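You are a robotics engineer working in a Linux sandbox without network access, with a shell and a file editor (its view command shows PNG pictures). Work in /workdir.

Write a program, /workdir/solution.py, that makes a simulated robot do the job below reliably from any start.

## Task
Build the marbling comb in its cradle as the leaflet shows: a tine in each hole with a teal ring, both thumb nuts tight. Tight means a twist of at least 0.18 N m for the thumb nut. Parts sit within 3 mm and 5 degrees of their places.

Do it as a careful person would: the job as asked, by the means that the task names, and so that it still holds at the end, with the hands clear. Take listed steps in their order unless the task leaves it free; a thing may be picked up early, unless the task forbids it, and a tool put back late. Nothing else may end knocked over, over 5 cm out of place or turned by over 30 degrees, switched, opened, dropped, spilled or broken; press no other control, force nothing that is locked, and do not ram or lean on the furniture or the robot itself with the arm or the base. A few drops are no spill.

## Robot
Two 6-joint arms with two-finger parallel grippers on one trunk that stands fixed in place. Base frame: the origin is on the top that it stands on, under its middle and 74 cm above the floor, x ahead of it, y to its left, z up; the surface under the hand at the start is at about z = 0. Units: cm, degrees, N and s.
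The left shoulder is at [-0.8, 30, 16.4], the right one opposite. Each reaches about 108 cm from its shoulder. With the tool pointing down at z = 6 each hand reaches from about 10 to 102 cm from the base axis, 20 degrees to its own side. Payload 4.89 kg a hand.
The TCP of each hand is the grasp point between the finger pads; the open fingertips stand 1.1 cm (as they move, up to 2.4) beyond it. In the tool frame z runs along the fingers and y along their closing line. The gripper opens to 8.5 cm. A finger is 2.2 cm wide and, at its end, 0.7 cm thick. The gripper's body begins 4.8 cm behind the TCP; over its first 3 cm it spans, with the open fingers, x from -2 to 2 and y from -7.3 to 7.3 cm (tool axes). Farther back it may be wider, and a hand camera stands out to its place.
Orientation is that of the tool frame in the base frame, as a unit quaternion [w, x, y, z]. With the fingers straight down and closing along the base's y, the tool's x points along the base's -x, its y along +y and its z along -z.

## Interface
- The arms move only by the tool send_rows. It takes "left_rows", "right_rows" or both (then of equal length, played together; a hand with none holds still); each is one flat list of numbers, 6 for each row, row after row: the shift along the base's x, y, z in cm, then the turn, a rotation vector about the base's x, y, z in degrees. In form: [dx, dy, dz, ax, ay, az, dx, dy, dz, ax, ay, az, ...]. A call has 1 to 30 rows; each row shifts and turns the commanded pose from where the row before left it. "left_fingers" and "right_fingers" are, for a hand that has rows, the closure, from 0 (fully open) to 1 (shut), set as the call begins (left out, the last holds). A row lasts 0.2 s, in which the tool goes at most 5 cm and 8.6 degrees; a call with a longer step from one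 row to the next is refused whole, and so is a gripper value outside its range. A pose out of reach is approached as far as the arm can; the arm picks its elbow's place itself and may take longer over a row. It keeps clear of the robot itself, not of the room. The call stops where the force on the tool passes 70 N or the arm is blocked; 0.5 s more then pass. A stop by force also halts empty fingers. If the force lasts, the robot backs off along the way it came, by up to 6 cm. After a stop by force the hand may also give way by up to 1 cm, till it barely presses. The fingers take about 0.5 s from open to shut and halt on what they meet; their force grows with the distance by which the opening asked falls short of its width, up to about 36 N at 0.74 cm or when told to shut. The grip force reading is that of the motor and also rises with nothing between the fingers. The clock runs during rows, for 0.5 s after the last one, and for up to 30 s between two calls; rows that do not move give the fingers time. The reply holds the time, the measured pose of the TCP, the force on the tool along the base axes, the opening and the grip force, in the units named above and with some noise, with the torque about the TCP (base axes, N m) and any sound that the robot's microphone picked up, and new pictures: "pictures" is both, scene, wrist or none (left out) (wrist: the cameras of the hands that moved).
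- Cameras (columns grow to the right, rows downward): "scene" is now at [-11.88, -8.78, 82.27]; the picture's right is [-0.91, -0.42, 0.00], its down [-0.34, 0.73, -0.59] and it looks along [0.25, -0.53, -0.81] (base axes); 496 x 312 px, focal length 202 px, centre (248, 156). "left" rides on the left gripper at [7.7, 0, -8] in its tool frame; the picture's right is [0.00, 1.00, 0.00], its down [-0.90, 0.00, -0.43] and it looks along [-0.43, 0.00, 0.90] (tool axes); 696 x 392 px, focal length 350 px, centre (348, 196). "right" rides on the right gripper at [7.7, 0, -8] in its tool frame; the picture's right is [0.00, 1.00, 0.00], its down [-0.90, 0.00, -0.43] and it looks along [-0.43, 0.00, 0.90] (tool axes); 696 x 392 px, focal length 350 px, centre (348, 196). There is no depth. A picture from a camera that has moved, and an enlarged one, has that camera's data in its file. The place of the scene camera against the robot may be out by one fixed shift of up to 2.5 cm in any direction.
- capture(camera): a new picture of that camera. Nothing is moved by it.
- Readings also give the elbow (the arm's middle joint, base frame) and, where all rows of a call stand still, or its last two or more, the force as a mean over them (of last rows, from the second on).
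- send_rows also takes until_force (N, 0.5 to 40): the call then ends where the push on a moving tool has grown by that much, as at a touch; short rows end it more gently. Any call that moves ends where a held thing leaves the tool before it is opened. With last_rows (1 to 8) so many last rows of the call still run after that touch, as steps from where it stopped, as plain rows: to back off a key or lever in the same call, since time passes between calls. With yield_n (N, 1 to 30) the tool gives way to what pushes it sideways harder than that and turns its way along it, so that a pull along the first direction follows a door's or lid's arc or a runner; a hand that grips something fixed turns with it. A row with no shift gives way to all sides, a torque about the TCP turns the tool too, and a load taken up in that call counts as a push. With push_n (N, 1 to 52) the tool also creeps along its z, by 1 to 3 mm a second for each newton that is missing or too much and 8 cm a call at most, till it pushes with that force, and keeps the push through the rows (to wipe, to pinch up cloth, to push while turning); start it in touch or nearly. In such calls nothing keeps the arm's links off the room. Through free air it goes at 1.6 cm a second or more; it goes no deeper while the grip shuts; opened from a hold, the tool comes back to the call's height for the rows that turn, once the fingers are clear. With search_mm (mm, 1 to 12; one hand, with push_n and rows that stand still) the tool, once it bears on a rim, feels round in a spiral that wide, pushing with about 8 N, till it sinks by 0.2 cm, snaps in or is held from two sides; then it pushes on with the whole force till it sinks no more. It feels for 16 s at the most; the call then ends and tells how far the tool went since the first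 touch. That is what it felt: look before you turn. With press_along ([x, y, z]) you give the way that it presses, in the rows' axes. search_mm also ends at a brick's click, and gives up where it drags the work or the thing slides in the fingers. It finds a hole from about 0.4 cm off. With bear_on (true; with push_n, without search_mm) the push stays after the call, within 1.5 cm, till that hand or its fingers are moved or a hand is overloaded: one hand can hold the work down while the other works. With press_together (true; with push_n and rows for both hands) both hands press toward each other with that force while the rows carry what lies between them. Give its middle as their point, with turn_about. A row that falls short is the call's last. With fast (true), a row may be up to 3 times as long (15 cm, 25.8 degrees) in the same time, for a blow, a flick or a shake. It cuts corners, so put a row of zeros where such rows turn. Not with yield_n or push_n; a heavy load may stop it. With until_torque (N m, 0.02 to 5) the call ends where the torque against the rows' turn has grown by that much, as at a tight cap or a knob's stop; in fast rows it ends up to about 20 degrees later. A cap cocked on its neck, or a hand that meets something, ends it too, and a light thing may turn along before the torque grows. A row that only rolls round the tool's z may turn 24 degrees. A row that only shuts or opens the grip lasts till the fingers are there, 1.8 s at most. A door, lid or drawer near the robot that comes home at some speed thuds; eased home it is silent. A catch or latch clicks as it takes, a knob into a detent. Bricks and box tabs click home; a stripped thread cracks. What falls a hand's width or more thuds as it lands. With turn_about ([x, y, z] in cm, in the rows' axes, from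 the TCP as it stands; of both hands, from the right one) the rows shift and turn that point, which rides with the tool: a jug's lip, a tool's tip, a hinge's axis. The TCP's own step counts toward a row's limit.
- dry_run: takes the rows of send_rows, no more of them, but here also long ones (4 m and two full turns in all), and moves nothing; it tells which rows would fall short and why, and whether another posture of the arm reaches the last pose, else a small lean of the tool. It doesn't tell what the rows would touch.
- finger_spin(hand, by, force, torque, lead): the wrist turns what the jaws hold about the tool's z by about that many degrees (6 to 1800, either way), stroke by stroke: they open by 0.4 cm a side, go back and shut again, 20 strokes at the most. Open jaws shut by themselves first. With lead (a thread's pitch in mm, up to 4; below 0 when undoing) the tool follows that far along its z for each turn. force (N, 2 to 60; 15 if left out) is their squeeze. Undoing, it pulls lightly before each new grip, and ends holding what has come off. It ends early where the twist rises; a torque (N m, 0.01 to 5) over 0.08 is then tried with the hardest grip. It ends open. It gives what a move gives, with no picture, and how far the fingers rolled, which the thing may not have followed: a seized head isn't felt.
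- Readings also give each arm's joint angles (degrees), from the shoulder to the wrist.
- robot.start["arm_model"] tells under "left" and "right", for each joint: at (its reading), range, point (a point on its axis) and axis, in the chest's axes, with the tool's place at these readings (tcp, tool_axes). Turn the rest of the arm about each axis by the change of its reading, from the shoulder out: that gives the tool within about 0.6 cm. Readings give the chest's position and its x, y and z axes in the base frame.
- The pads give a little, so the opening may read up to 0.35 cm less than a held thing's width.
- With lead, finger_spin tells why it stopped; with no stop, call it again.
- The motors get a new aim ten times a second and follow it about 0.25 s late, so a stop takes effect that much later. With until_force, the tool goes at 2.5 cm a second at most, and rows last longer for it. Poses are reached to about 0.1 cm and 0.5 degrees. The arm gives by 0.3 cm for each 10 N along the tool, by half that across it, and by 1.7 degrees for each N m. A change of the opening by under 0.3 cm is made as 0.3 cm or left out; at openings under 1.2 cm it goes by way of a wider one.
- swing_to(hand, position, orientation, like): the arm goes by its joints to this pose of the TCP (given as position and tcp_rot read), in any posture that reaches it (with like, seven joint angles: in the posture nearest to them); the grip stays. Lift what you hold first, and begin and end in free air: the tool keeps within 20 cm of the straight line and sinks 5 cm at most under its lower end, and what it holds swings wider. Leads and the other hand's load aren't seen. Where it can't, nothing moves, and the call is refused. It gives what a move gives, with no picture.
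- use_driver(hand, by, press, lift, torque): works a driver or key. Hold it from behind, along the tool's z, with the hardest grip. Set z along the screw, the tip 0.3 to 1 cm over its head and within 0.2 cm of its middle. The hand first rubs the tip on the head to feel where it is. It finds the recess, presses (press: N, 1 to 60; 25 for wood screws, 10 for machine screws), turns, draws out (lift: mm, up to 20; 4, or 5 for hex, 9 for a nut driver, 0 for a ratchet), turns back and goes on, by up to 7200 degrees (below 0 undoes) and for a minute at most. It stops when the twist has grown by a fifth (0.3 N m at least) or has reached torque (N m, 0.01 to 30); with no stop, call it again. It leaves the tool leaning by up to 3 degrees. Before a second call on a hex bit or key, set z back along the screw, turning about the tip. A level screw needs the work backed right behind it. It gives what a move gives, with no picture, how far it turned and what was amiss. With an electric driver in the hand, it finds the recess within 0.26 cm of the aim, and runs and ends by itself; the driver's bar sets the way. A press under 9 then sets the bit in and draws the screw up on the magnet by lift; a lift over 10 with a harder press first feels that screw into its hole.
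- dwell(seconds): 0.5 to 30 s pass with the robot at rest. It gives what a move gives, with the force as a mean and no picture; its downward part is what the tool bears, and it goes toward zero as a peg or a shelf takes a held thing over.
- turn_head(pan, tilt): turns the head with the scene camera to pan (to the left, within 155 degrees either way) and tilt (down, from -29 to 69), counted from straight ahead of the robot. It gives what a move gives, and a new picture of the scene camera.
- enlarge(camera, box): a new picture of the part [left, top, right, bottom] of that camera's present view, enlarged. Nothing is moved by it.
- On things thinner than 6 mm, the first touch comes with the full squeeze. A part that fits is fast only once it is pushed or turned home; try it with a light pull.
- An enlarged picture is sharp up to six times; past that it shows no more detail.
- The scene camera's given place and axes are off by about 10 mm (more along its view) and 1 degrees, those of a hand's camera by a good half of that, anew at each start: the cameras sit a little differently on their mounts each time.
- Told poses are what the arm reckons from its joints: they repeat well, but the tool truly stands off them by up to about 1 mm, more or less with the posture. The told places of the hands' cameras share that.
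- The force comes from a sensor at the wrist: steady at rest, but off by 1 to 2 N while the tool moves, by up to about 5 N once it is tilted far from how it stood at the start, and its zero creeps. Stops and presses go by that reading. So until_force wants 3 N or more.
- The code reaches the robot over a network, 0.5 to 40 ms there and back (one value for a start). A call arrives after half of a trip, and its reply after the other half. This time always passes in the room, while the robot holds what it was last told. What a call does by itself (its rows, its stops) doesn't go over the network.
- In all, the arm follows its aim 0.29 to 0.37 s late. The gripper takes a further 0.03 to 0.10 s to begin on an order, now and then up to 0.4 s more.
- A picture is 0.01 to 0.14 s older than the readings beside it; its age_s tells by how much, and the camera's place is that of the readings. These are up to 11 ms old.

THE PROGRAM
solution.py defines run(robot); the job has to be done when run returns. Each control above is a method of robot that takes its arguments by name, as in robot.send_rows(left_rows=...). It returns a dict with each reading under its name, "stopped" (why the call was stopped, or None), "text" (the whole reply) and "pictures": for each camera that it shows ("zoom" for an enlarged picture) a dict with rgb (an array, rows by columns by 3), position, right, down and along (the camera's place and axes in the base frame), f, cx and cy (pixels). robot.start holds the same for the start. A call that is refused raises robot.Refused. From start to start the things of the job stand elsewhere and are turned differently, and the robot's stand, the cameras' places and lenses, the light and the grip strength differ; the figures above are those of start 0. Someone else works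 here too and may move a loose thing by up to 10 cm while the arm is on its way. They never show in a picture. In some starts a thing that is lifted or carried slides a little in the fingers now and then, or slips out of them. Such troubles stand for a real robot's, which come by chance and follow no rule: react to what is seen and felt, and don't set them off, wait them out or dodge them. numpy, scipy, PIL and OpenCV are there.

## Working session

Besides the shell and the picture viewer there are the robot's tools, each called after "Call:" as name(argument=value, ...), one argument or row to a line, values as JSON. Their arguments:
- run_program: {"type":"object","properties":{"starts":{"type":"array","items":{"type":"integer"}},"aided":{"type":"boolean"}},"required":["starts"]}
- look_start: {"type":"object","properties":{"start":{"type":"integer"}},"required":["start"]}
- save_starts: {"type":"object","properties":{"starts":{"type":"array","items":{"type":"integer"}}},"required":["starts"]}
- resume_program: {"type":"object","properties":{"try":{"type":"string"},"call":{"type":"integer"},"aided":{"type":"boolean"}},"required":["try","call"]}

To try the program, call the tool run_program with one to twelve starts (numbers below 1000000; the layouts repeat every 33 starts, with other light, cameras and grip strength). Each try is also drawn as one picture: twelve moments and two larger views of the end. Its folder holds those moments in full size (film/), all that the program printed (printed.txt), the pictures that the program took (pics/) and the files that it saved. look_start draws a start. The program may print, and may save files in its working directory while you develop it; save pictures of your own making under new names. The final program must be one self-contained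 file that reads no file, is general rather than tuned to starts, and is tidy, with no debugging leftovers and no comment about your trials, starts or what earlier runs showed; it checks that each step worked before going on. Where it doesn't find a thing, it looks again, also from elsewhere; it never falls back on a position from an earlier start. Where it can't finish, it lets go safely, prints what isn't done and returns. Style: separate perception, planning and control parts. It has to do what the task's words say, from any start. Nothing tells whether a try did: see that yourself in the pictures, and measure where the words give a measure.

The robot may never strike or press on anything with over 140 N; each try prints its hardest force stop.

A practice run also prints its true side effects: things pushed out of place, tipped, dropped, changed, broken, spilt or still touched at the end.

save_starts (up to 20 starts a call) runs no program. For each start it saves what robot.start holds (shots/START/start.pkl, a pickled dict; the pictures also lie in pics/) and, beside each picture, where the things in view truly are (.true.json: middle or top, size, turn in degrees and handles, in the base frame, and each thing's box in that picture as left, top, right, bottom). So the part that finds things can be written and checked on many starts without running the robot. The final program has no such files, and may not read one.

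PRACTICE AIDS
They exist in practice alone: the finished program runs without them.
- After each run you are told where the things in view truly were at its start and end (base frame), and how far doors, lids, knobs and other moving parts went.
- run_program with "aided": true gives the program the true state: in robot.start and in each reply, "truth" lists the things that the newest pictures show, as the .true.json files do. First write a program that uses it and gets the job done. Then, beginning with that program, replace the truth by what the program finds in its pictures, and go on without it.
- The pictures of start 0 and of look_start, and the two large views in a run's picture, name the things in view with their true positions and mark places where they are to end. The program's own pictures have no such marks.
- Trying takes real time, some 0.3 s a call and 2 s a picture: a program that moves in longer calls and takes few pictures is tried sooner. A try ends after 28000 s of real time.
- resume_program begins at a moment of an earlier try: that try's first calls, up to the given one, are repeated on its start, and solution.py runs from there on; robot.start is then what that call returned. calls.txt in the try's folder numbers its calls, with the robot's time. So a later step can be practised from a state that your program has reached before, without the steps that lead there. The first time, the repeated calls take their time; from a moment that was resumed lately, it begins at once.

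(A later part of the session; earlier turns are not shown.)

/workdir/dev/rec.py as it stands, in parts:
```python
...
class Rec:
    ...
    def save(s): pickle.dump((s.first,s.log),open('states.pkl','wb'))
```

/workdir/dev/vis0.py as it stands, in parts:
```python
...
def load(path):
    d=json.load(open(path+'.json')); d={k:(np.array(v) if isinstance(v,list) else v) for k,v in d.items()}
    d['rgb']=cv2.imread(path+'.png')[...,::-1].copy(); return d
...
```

View /tmp/ends.png

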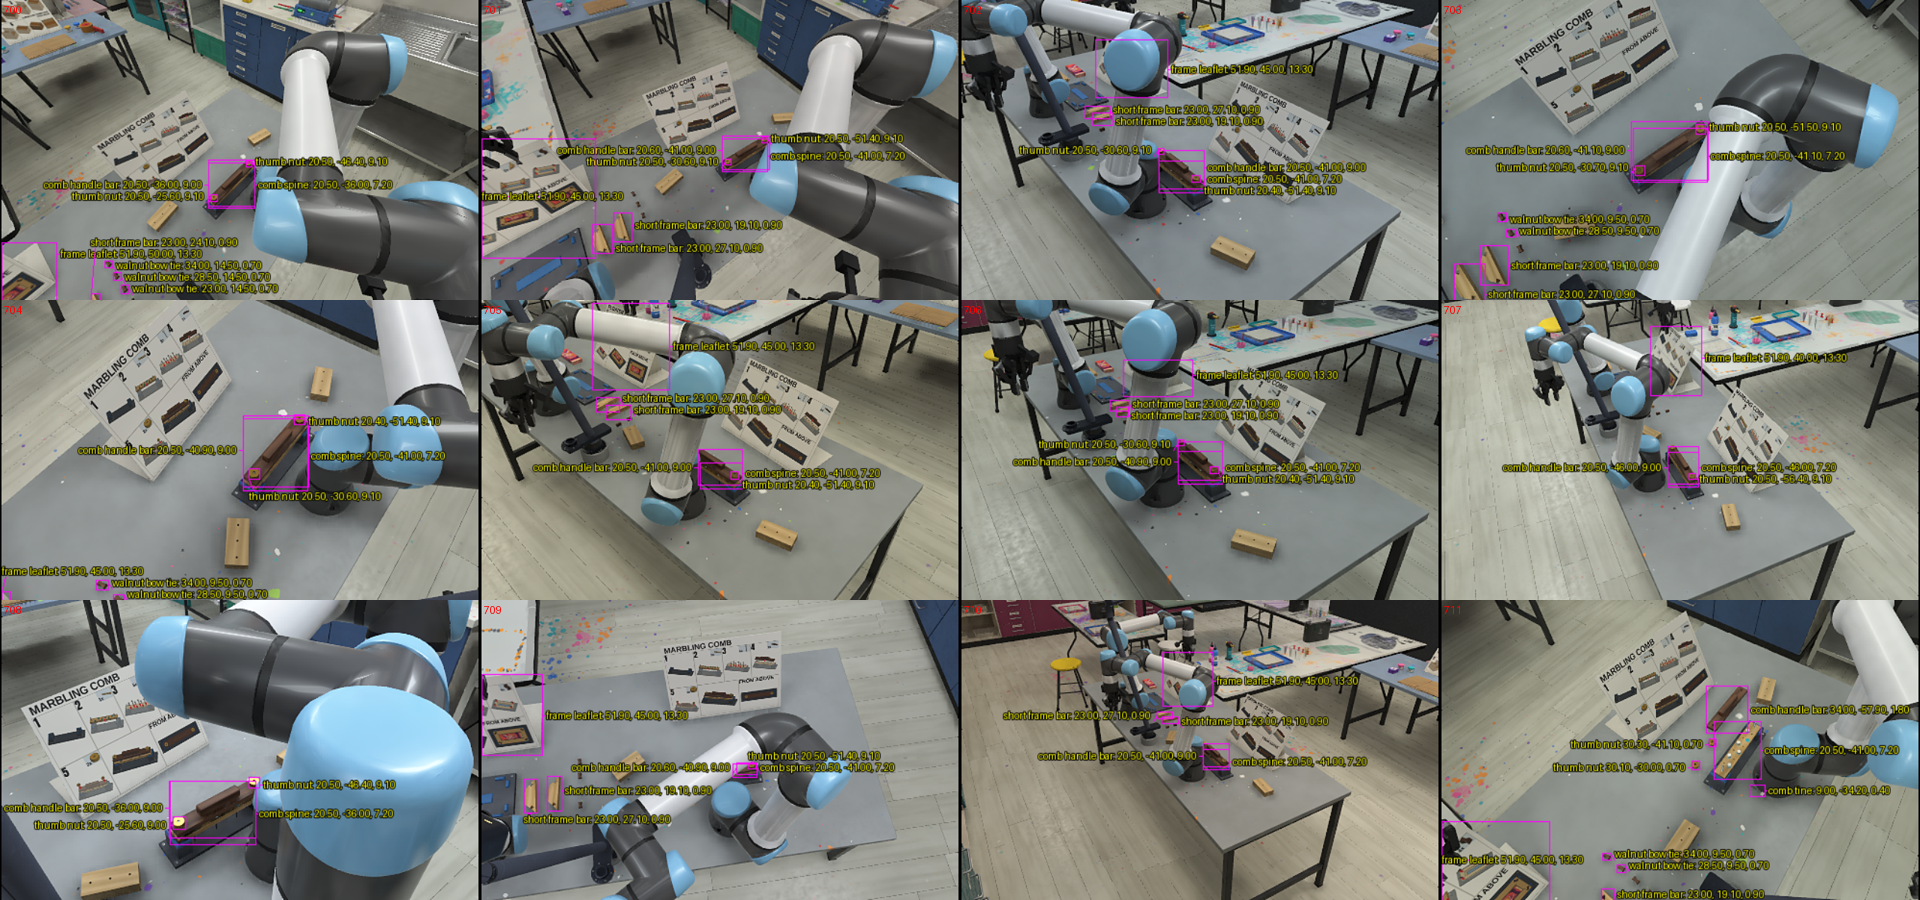

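View /tmp/m.png

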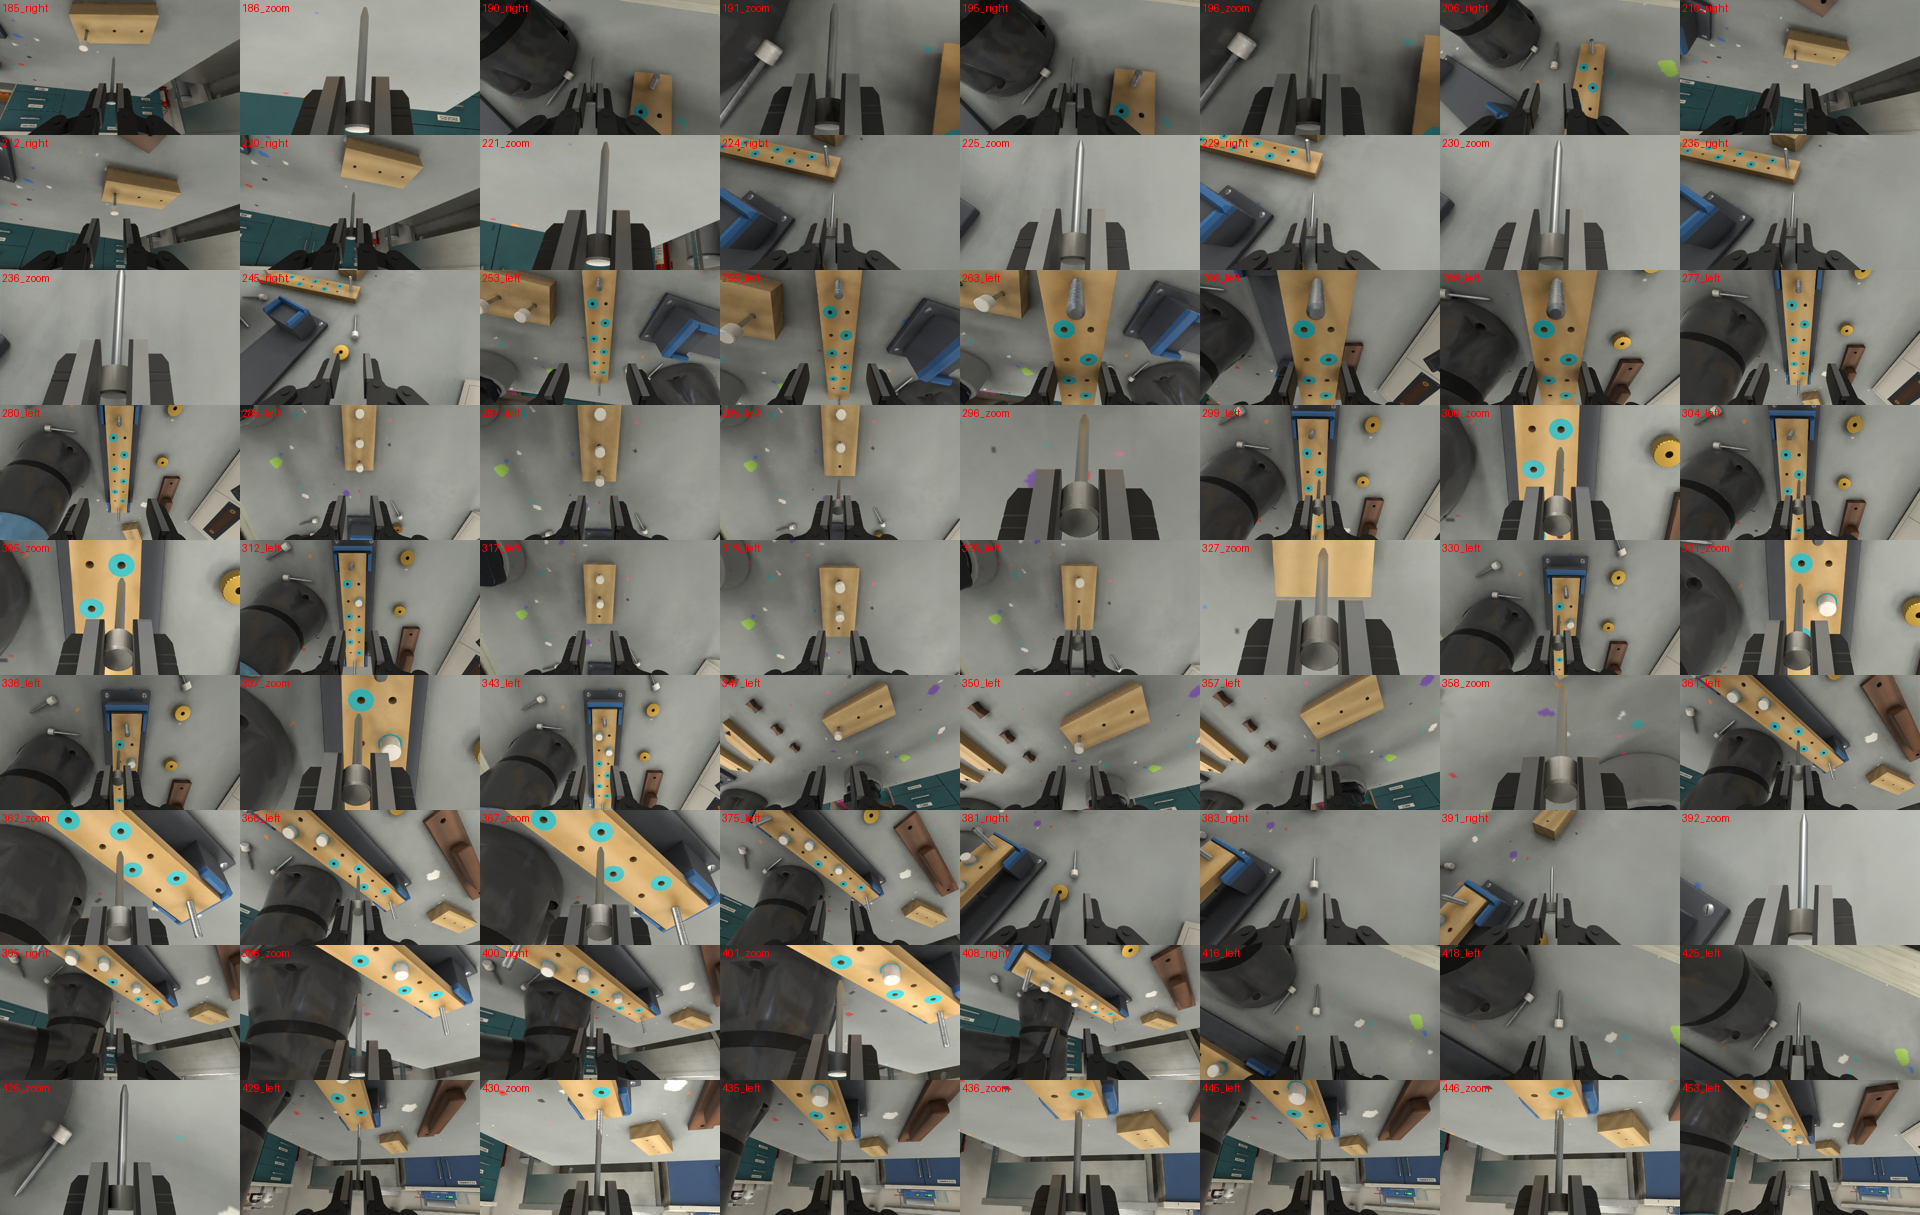

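```bash
cd /workdir/runs; python3 - <<'E'
from PIL import Image, ImageDraw
import glob, json, numpy as np
def pics(s): return sorted(glob.glob(f'074_start{s}/pics/*.png'),key=lambda f:int(f.split('/')[-1].split('_')[0]))
fs=[f for f in pics(711) if 128<=int(f.split('/')[-1].split('_')[0])<=170][-12:]
S=Image.new('RGB',(1920,3*270))
for k,f in enumerate(fs):
    im=Image.open(f).convert('RGB').resize((480,270)); ImageDraw.Draw(im).text((2,2),f.split('/')[-1][:-4],fill=(255,0,0)); S.paste(im,(480*(k%4),270*(k//4)))
    print(f.split('/')[-1],json.load(open(f[:-3]+'json'))['position'])
S.save('/tmp/m.png')
# the last whole picture before the bar is taken that shows the spine: most light wood near the cradle, camera near it
S=Image.new('RGB',(1920,3*270))
for k,s in enumerate(range(700,711)):
    best=None
    for f in pics(s):
        if 'zoom' in f or 'scene' in f: continue
        c=json.load(open(f[:-3]+'json')); im=np.asarray(Image.open(f).convert('RGB')).astype(float)
        y0={700:-36,708:-36,707:-46}.get(s,-41)
        P=np.array([(20.5+x,y0+y,6.2) for x in(-1.7,0,1.7) for y in(-9,-6,-3,0,3,6,9)])-c['position']
        z=P@c['along']; u=c['f']*(P@c['right'])/z+c['cx']; v=c['f']*(P@c['down'])/z+c['cy']
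        ok=(z>5)&(z<40)&(u>0)&(u<695)&(v>0)&(v<391)
        if ok.mean()<0.9: continue
        col=im[v[ok].astype(int),u[ok].astype(int)]
        if ((col[:,0]>1.25*col[:,2])&(col[:,1]>0.72*col[:,0])&(col[:,0]>110)).mean()>0.55: best=f,(u[ok].mean(),v[ok].mean(),max(np.ptp(u[ok])/16*9,np.ptp(v[ok]))/2+25)
    if best:
        f,(u,v,h)=best; im=Image.open(f).convert('RGB').crop((int(u-h*16/9),int(v-h),int(u+h*16/9),int(v+h))).resize((480,270),Image.BICUBIC)
        ImageDraw.Draw(im).text((2,2),f'{s} '+f.split('/')[-1][:-4],fill=(255,0,0)); S.paste(im,(480*(k%4),270*(k//4)))
S.save('/tmp/tines.png')
E
```

```text
130_right.png [12.99, -26.53, 14.97]
131_zoom.png [13.0, -26.53, 14.97]
136_right.png [12.97, -26.66, 15.38]
137_zoom.png [12.98, -26.66, 15.38]
147_right.png [12.65, -22.9, 22.05]
151_right.png [9.91, -18.04, 33.48]
157_left.png [26.77, -18.33, 27.3]
160_left.png [19.35, -27.09, 18.65]
161_zoom.png [19.35, -27.08, 18.65]
166_left.png [8.18, -33.76, 23.03]
167_zoom.png [8.18, -33.76, 23.02]
```

View /tmp/m.png

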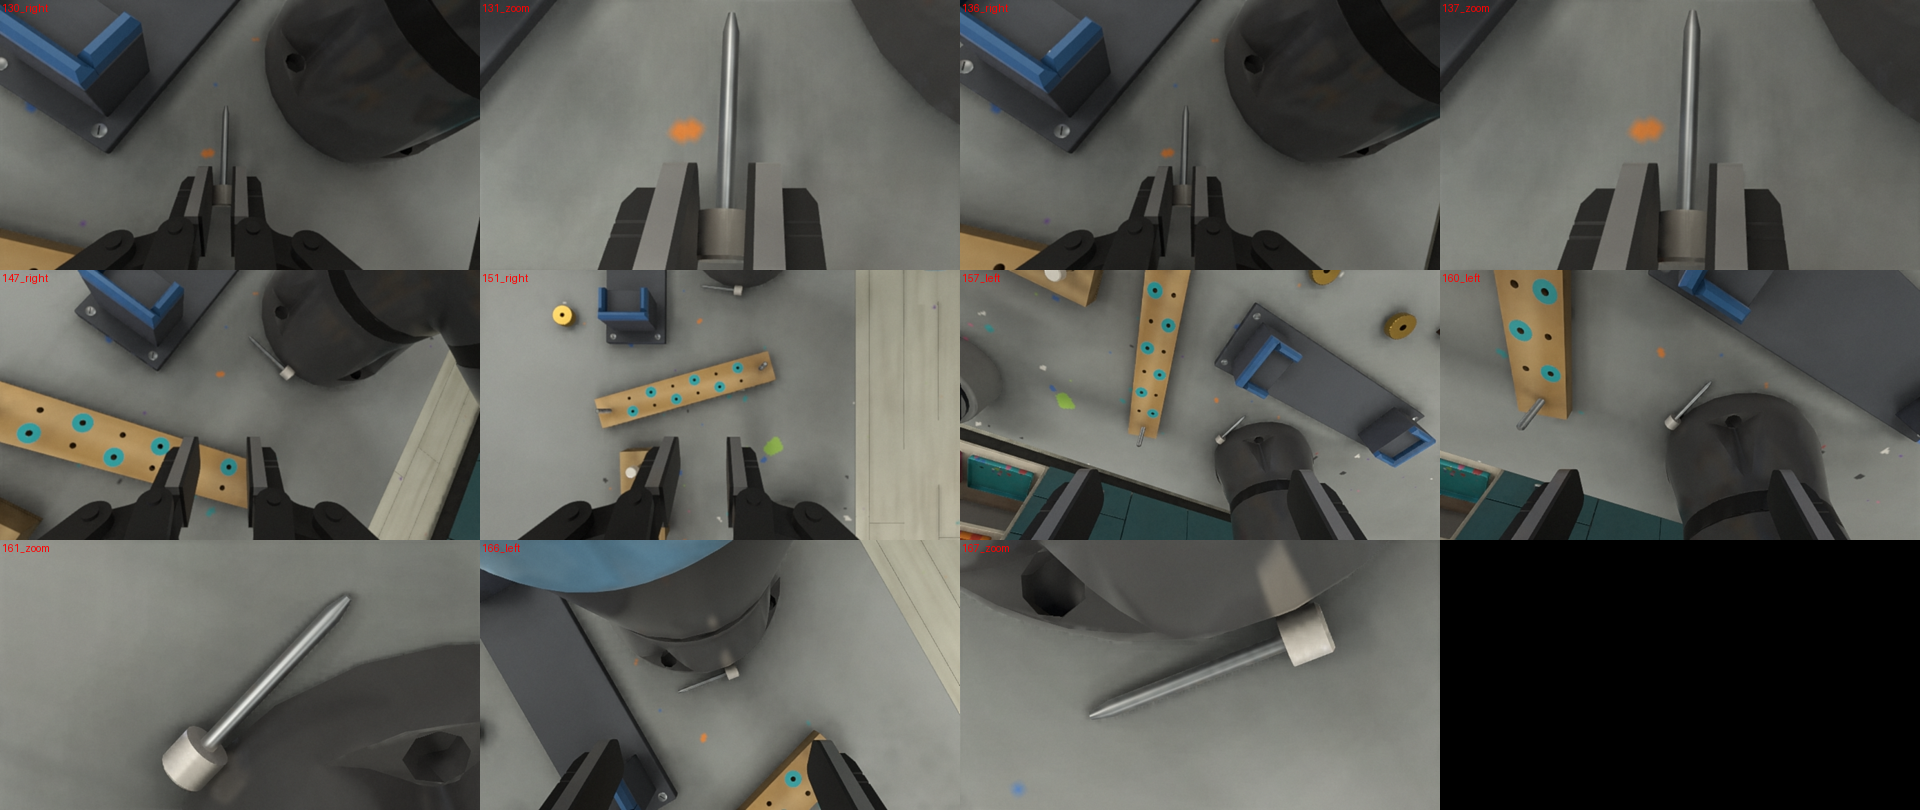

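View /tmp/tines.png

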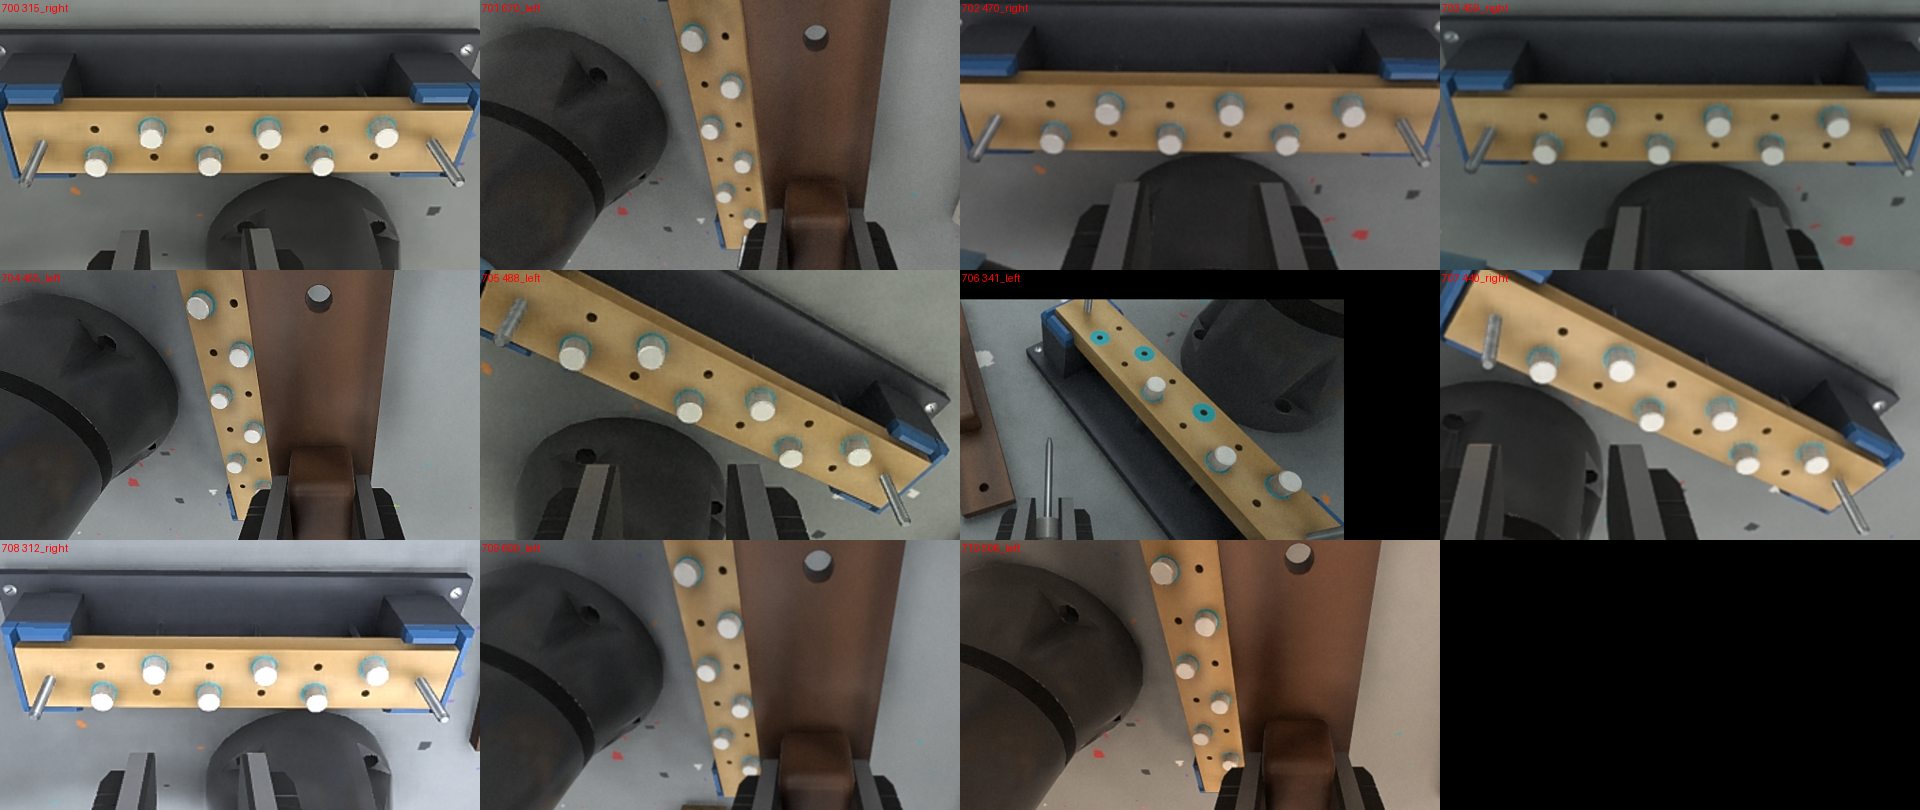

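```bash
cd /workdir/runs; python3 - <<'E'
from PIL import Image, ImageDraw
import glob
fs=sorted(glob.glob('074_start706/pics/*.png'),key=lambda f:int(f.split('/')[-1].split('_')[0]))
fs=[f for f in fs if 'zoom' not in f and int(f.split('/')[-1].split('_')[0])>405][:16]
S=Image.new('RGB',(1920,4*270))
for k,f in enumerate(fs):
    im=Image.open(f).convert('RGB').resize((480,270)); ImageDraw.Draw(im).text((2,2),f.split('/')[-1][:-4],fill=(255,0,0)); S.paste(im,(480*(k%4),270*(k//4)))
S.save('/tmp/m.png')
E
cmp ../solution.py ../dev/final_074.py && echo same; grep -c "slipped" 074_*/printed.txt; grep -niE "start [0-9]|run [0-9]|debug|todo|trial|practice|truth" ../solution.py
```

```text
same
074_start700/printed.txt:1
074_start701/printed.txt:5
074_start702/printed.txt:1
074_start703/printed.txt:2
074_start704/printed.txt:0
074_start705/printed.txt:2
074_start706/printed.txt:0
074_start707/printed.txt:0
074_start708/printed.txt:0
074_start709/printed.txt:1
074_start710/printed.txt:0
074_start711/printed.txt:0
```

View /tmp/m.png

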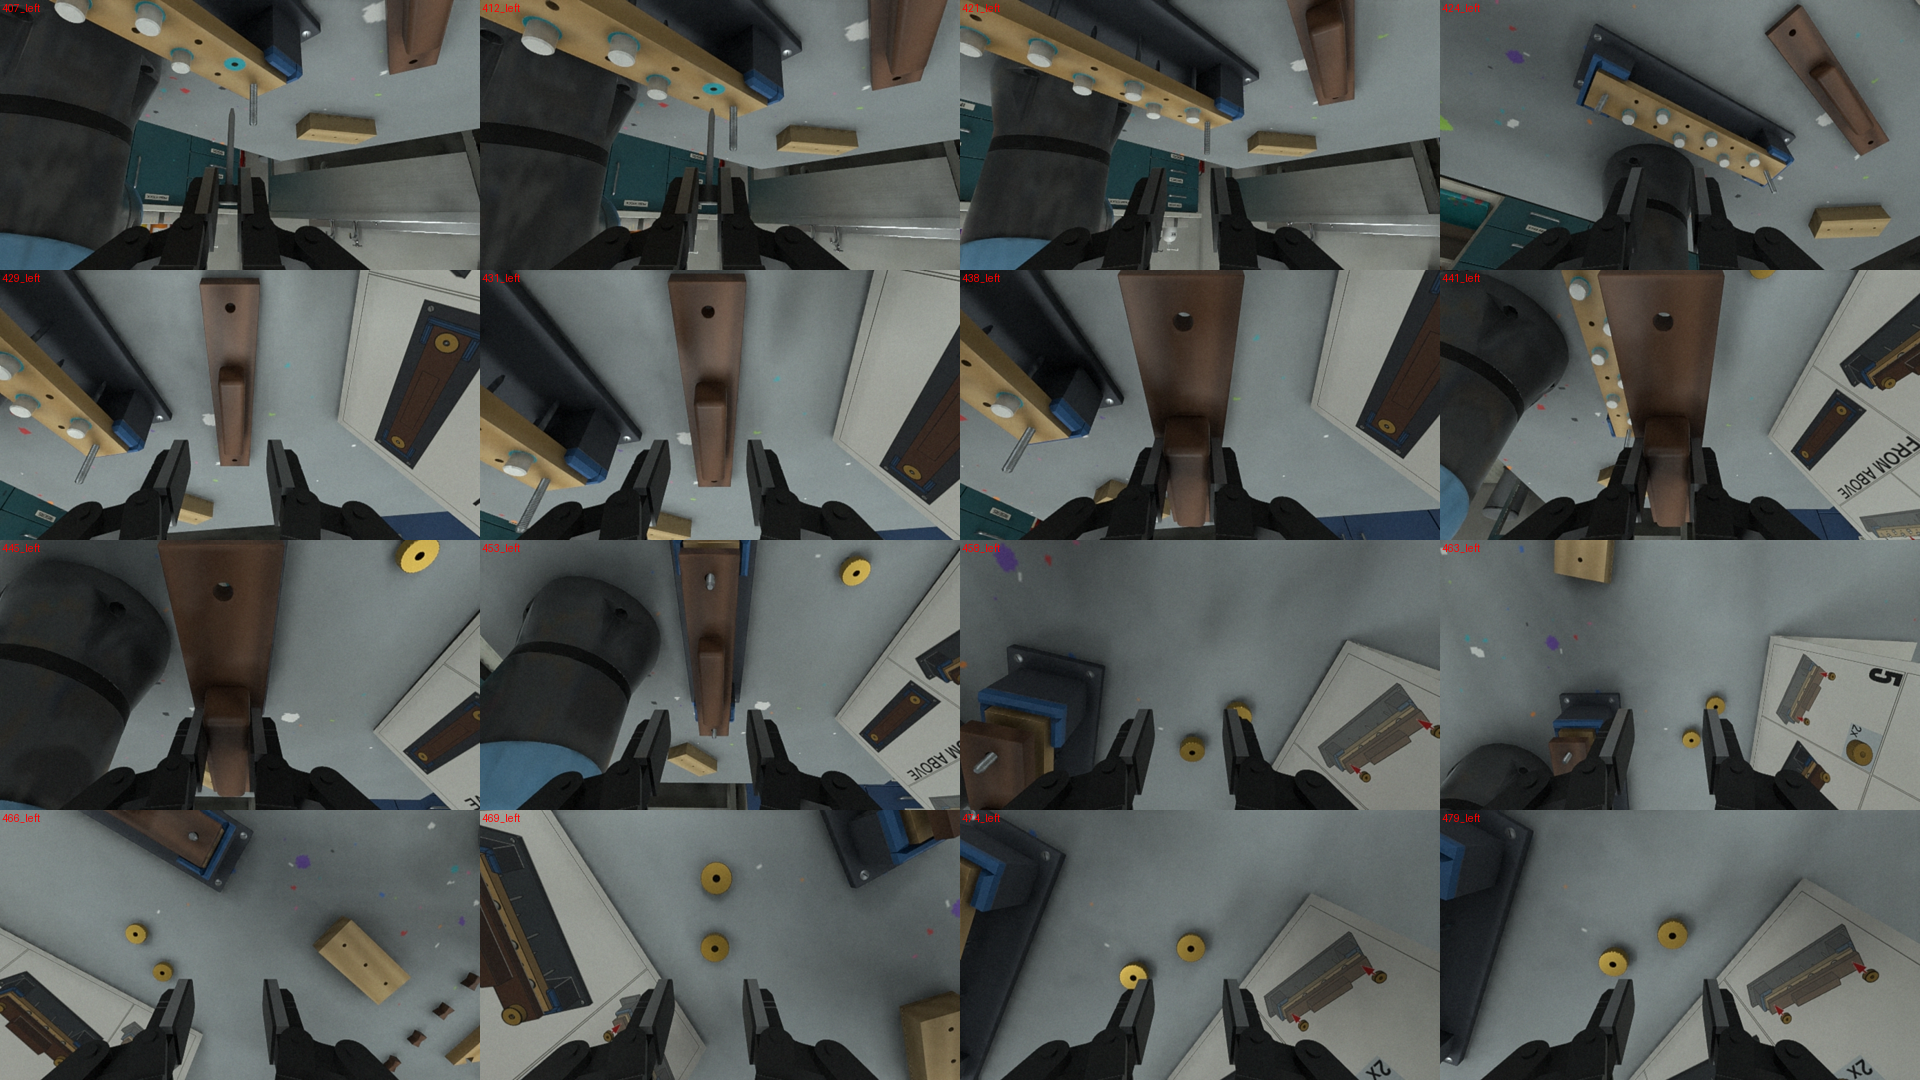

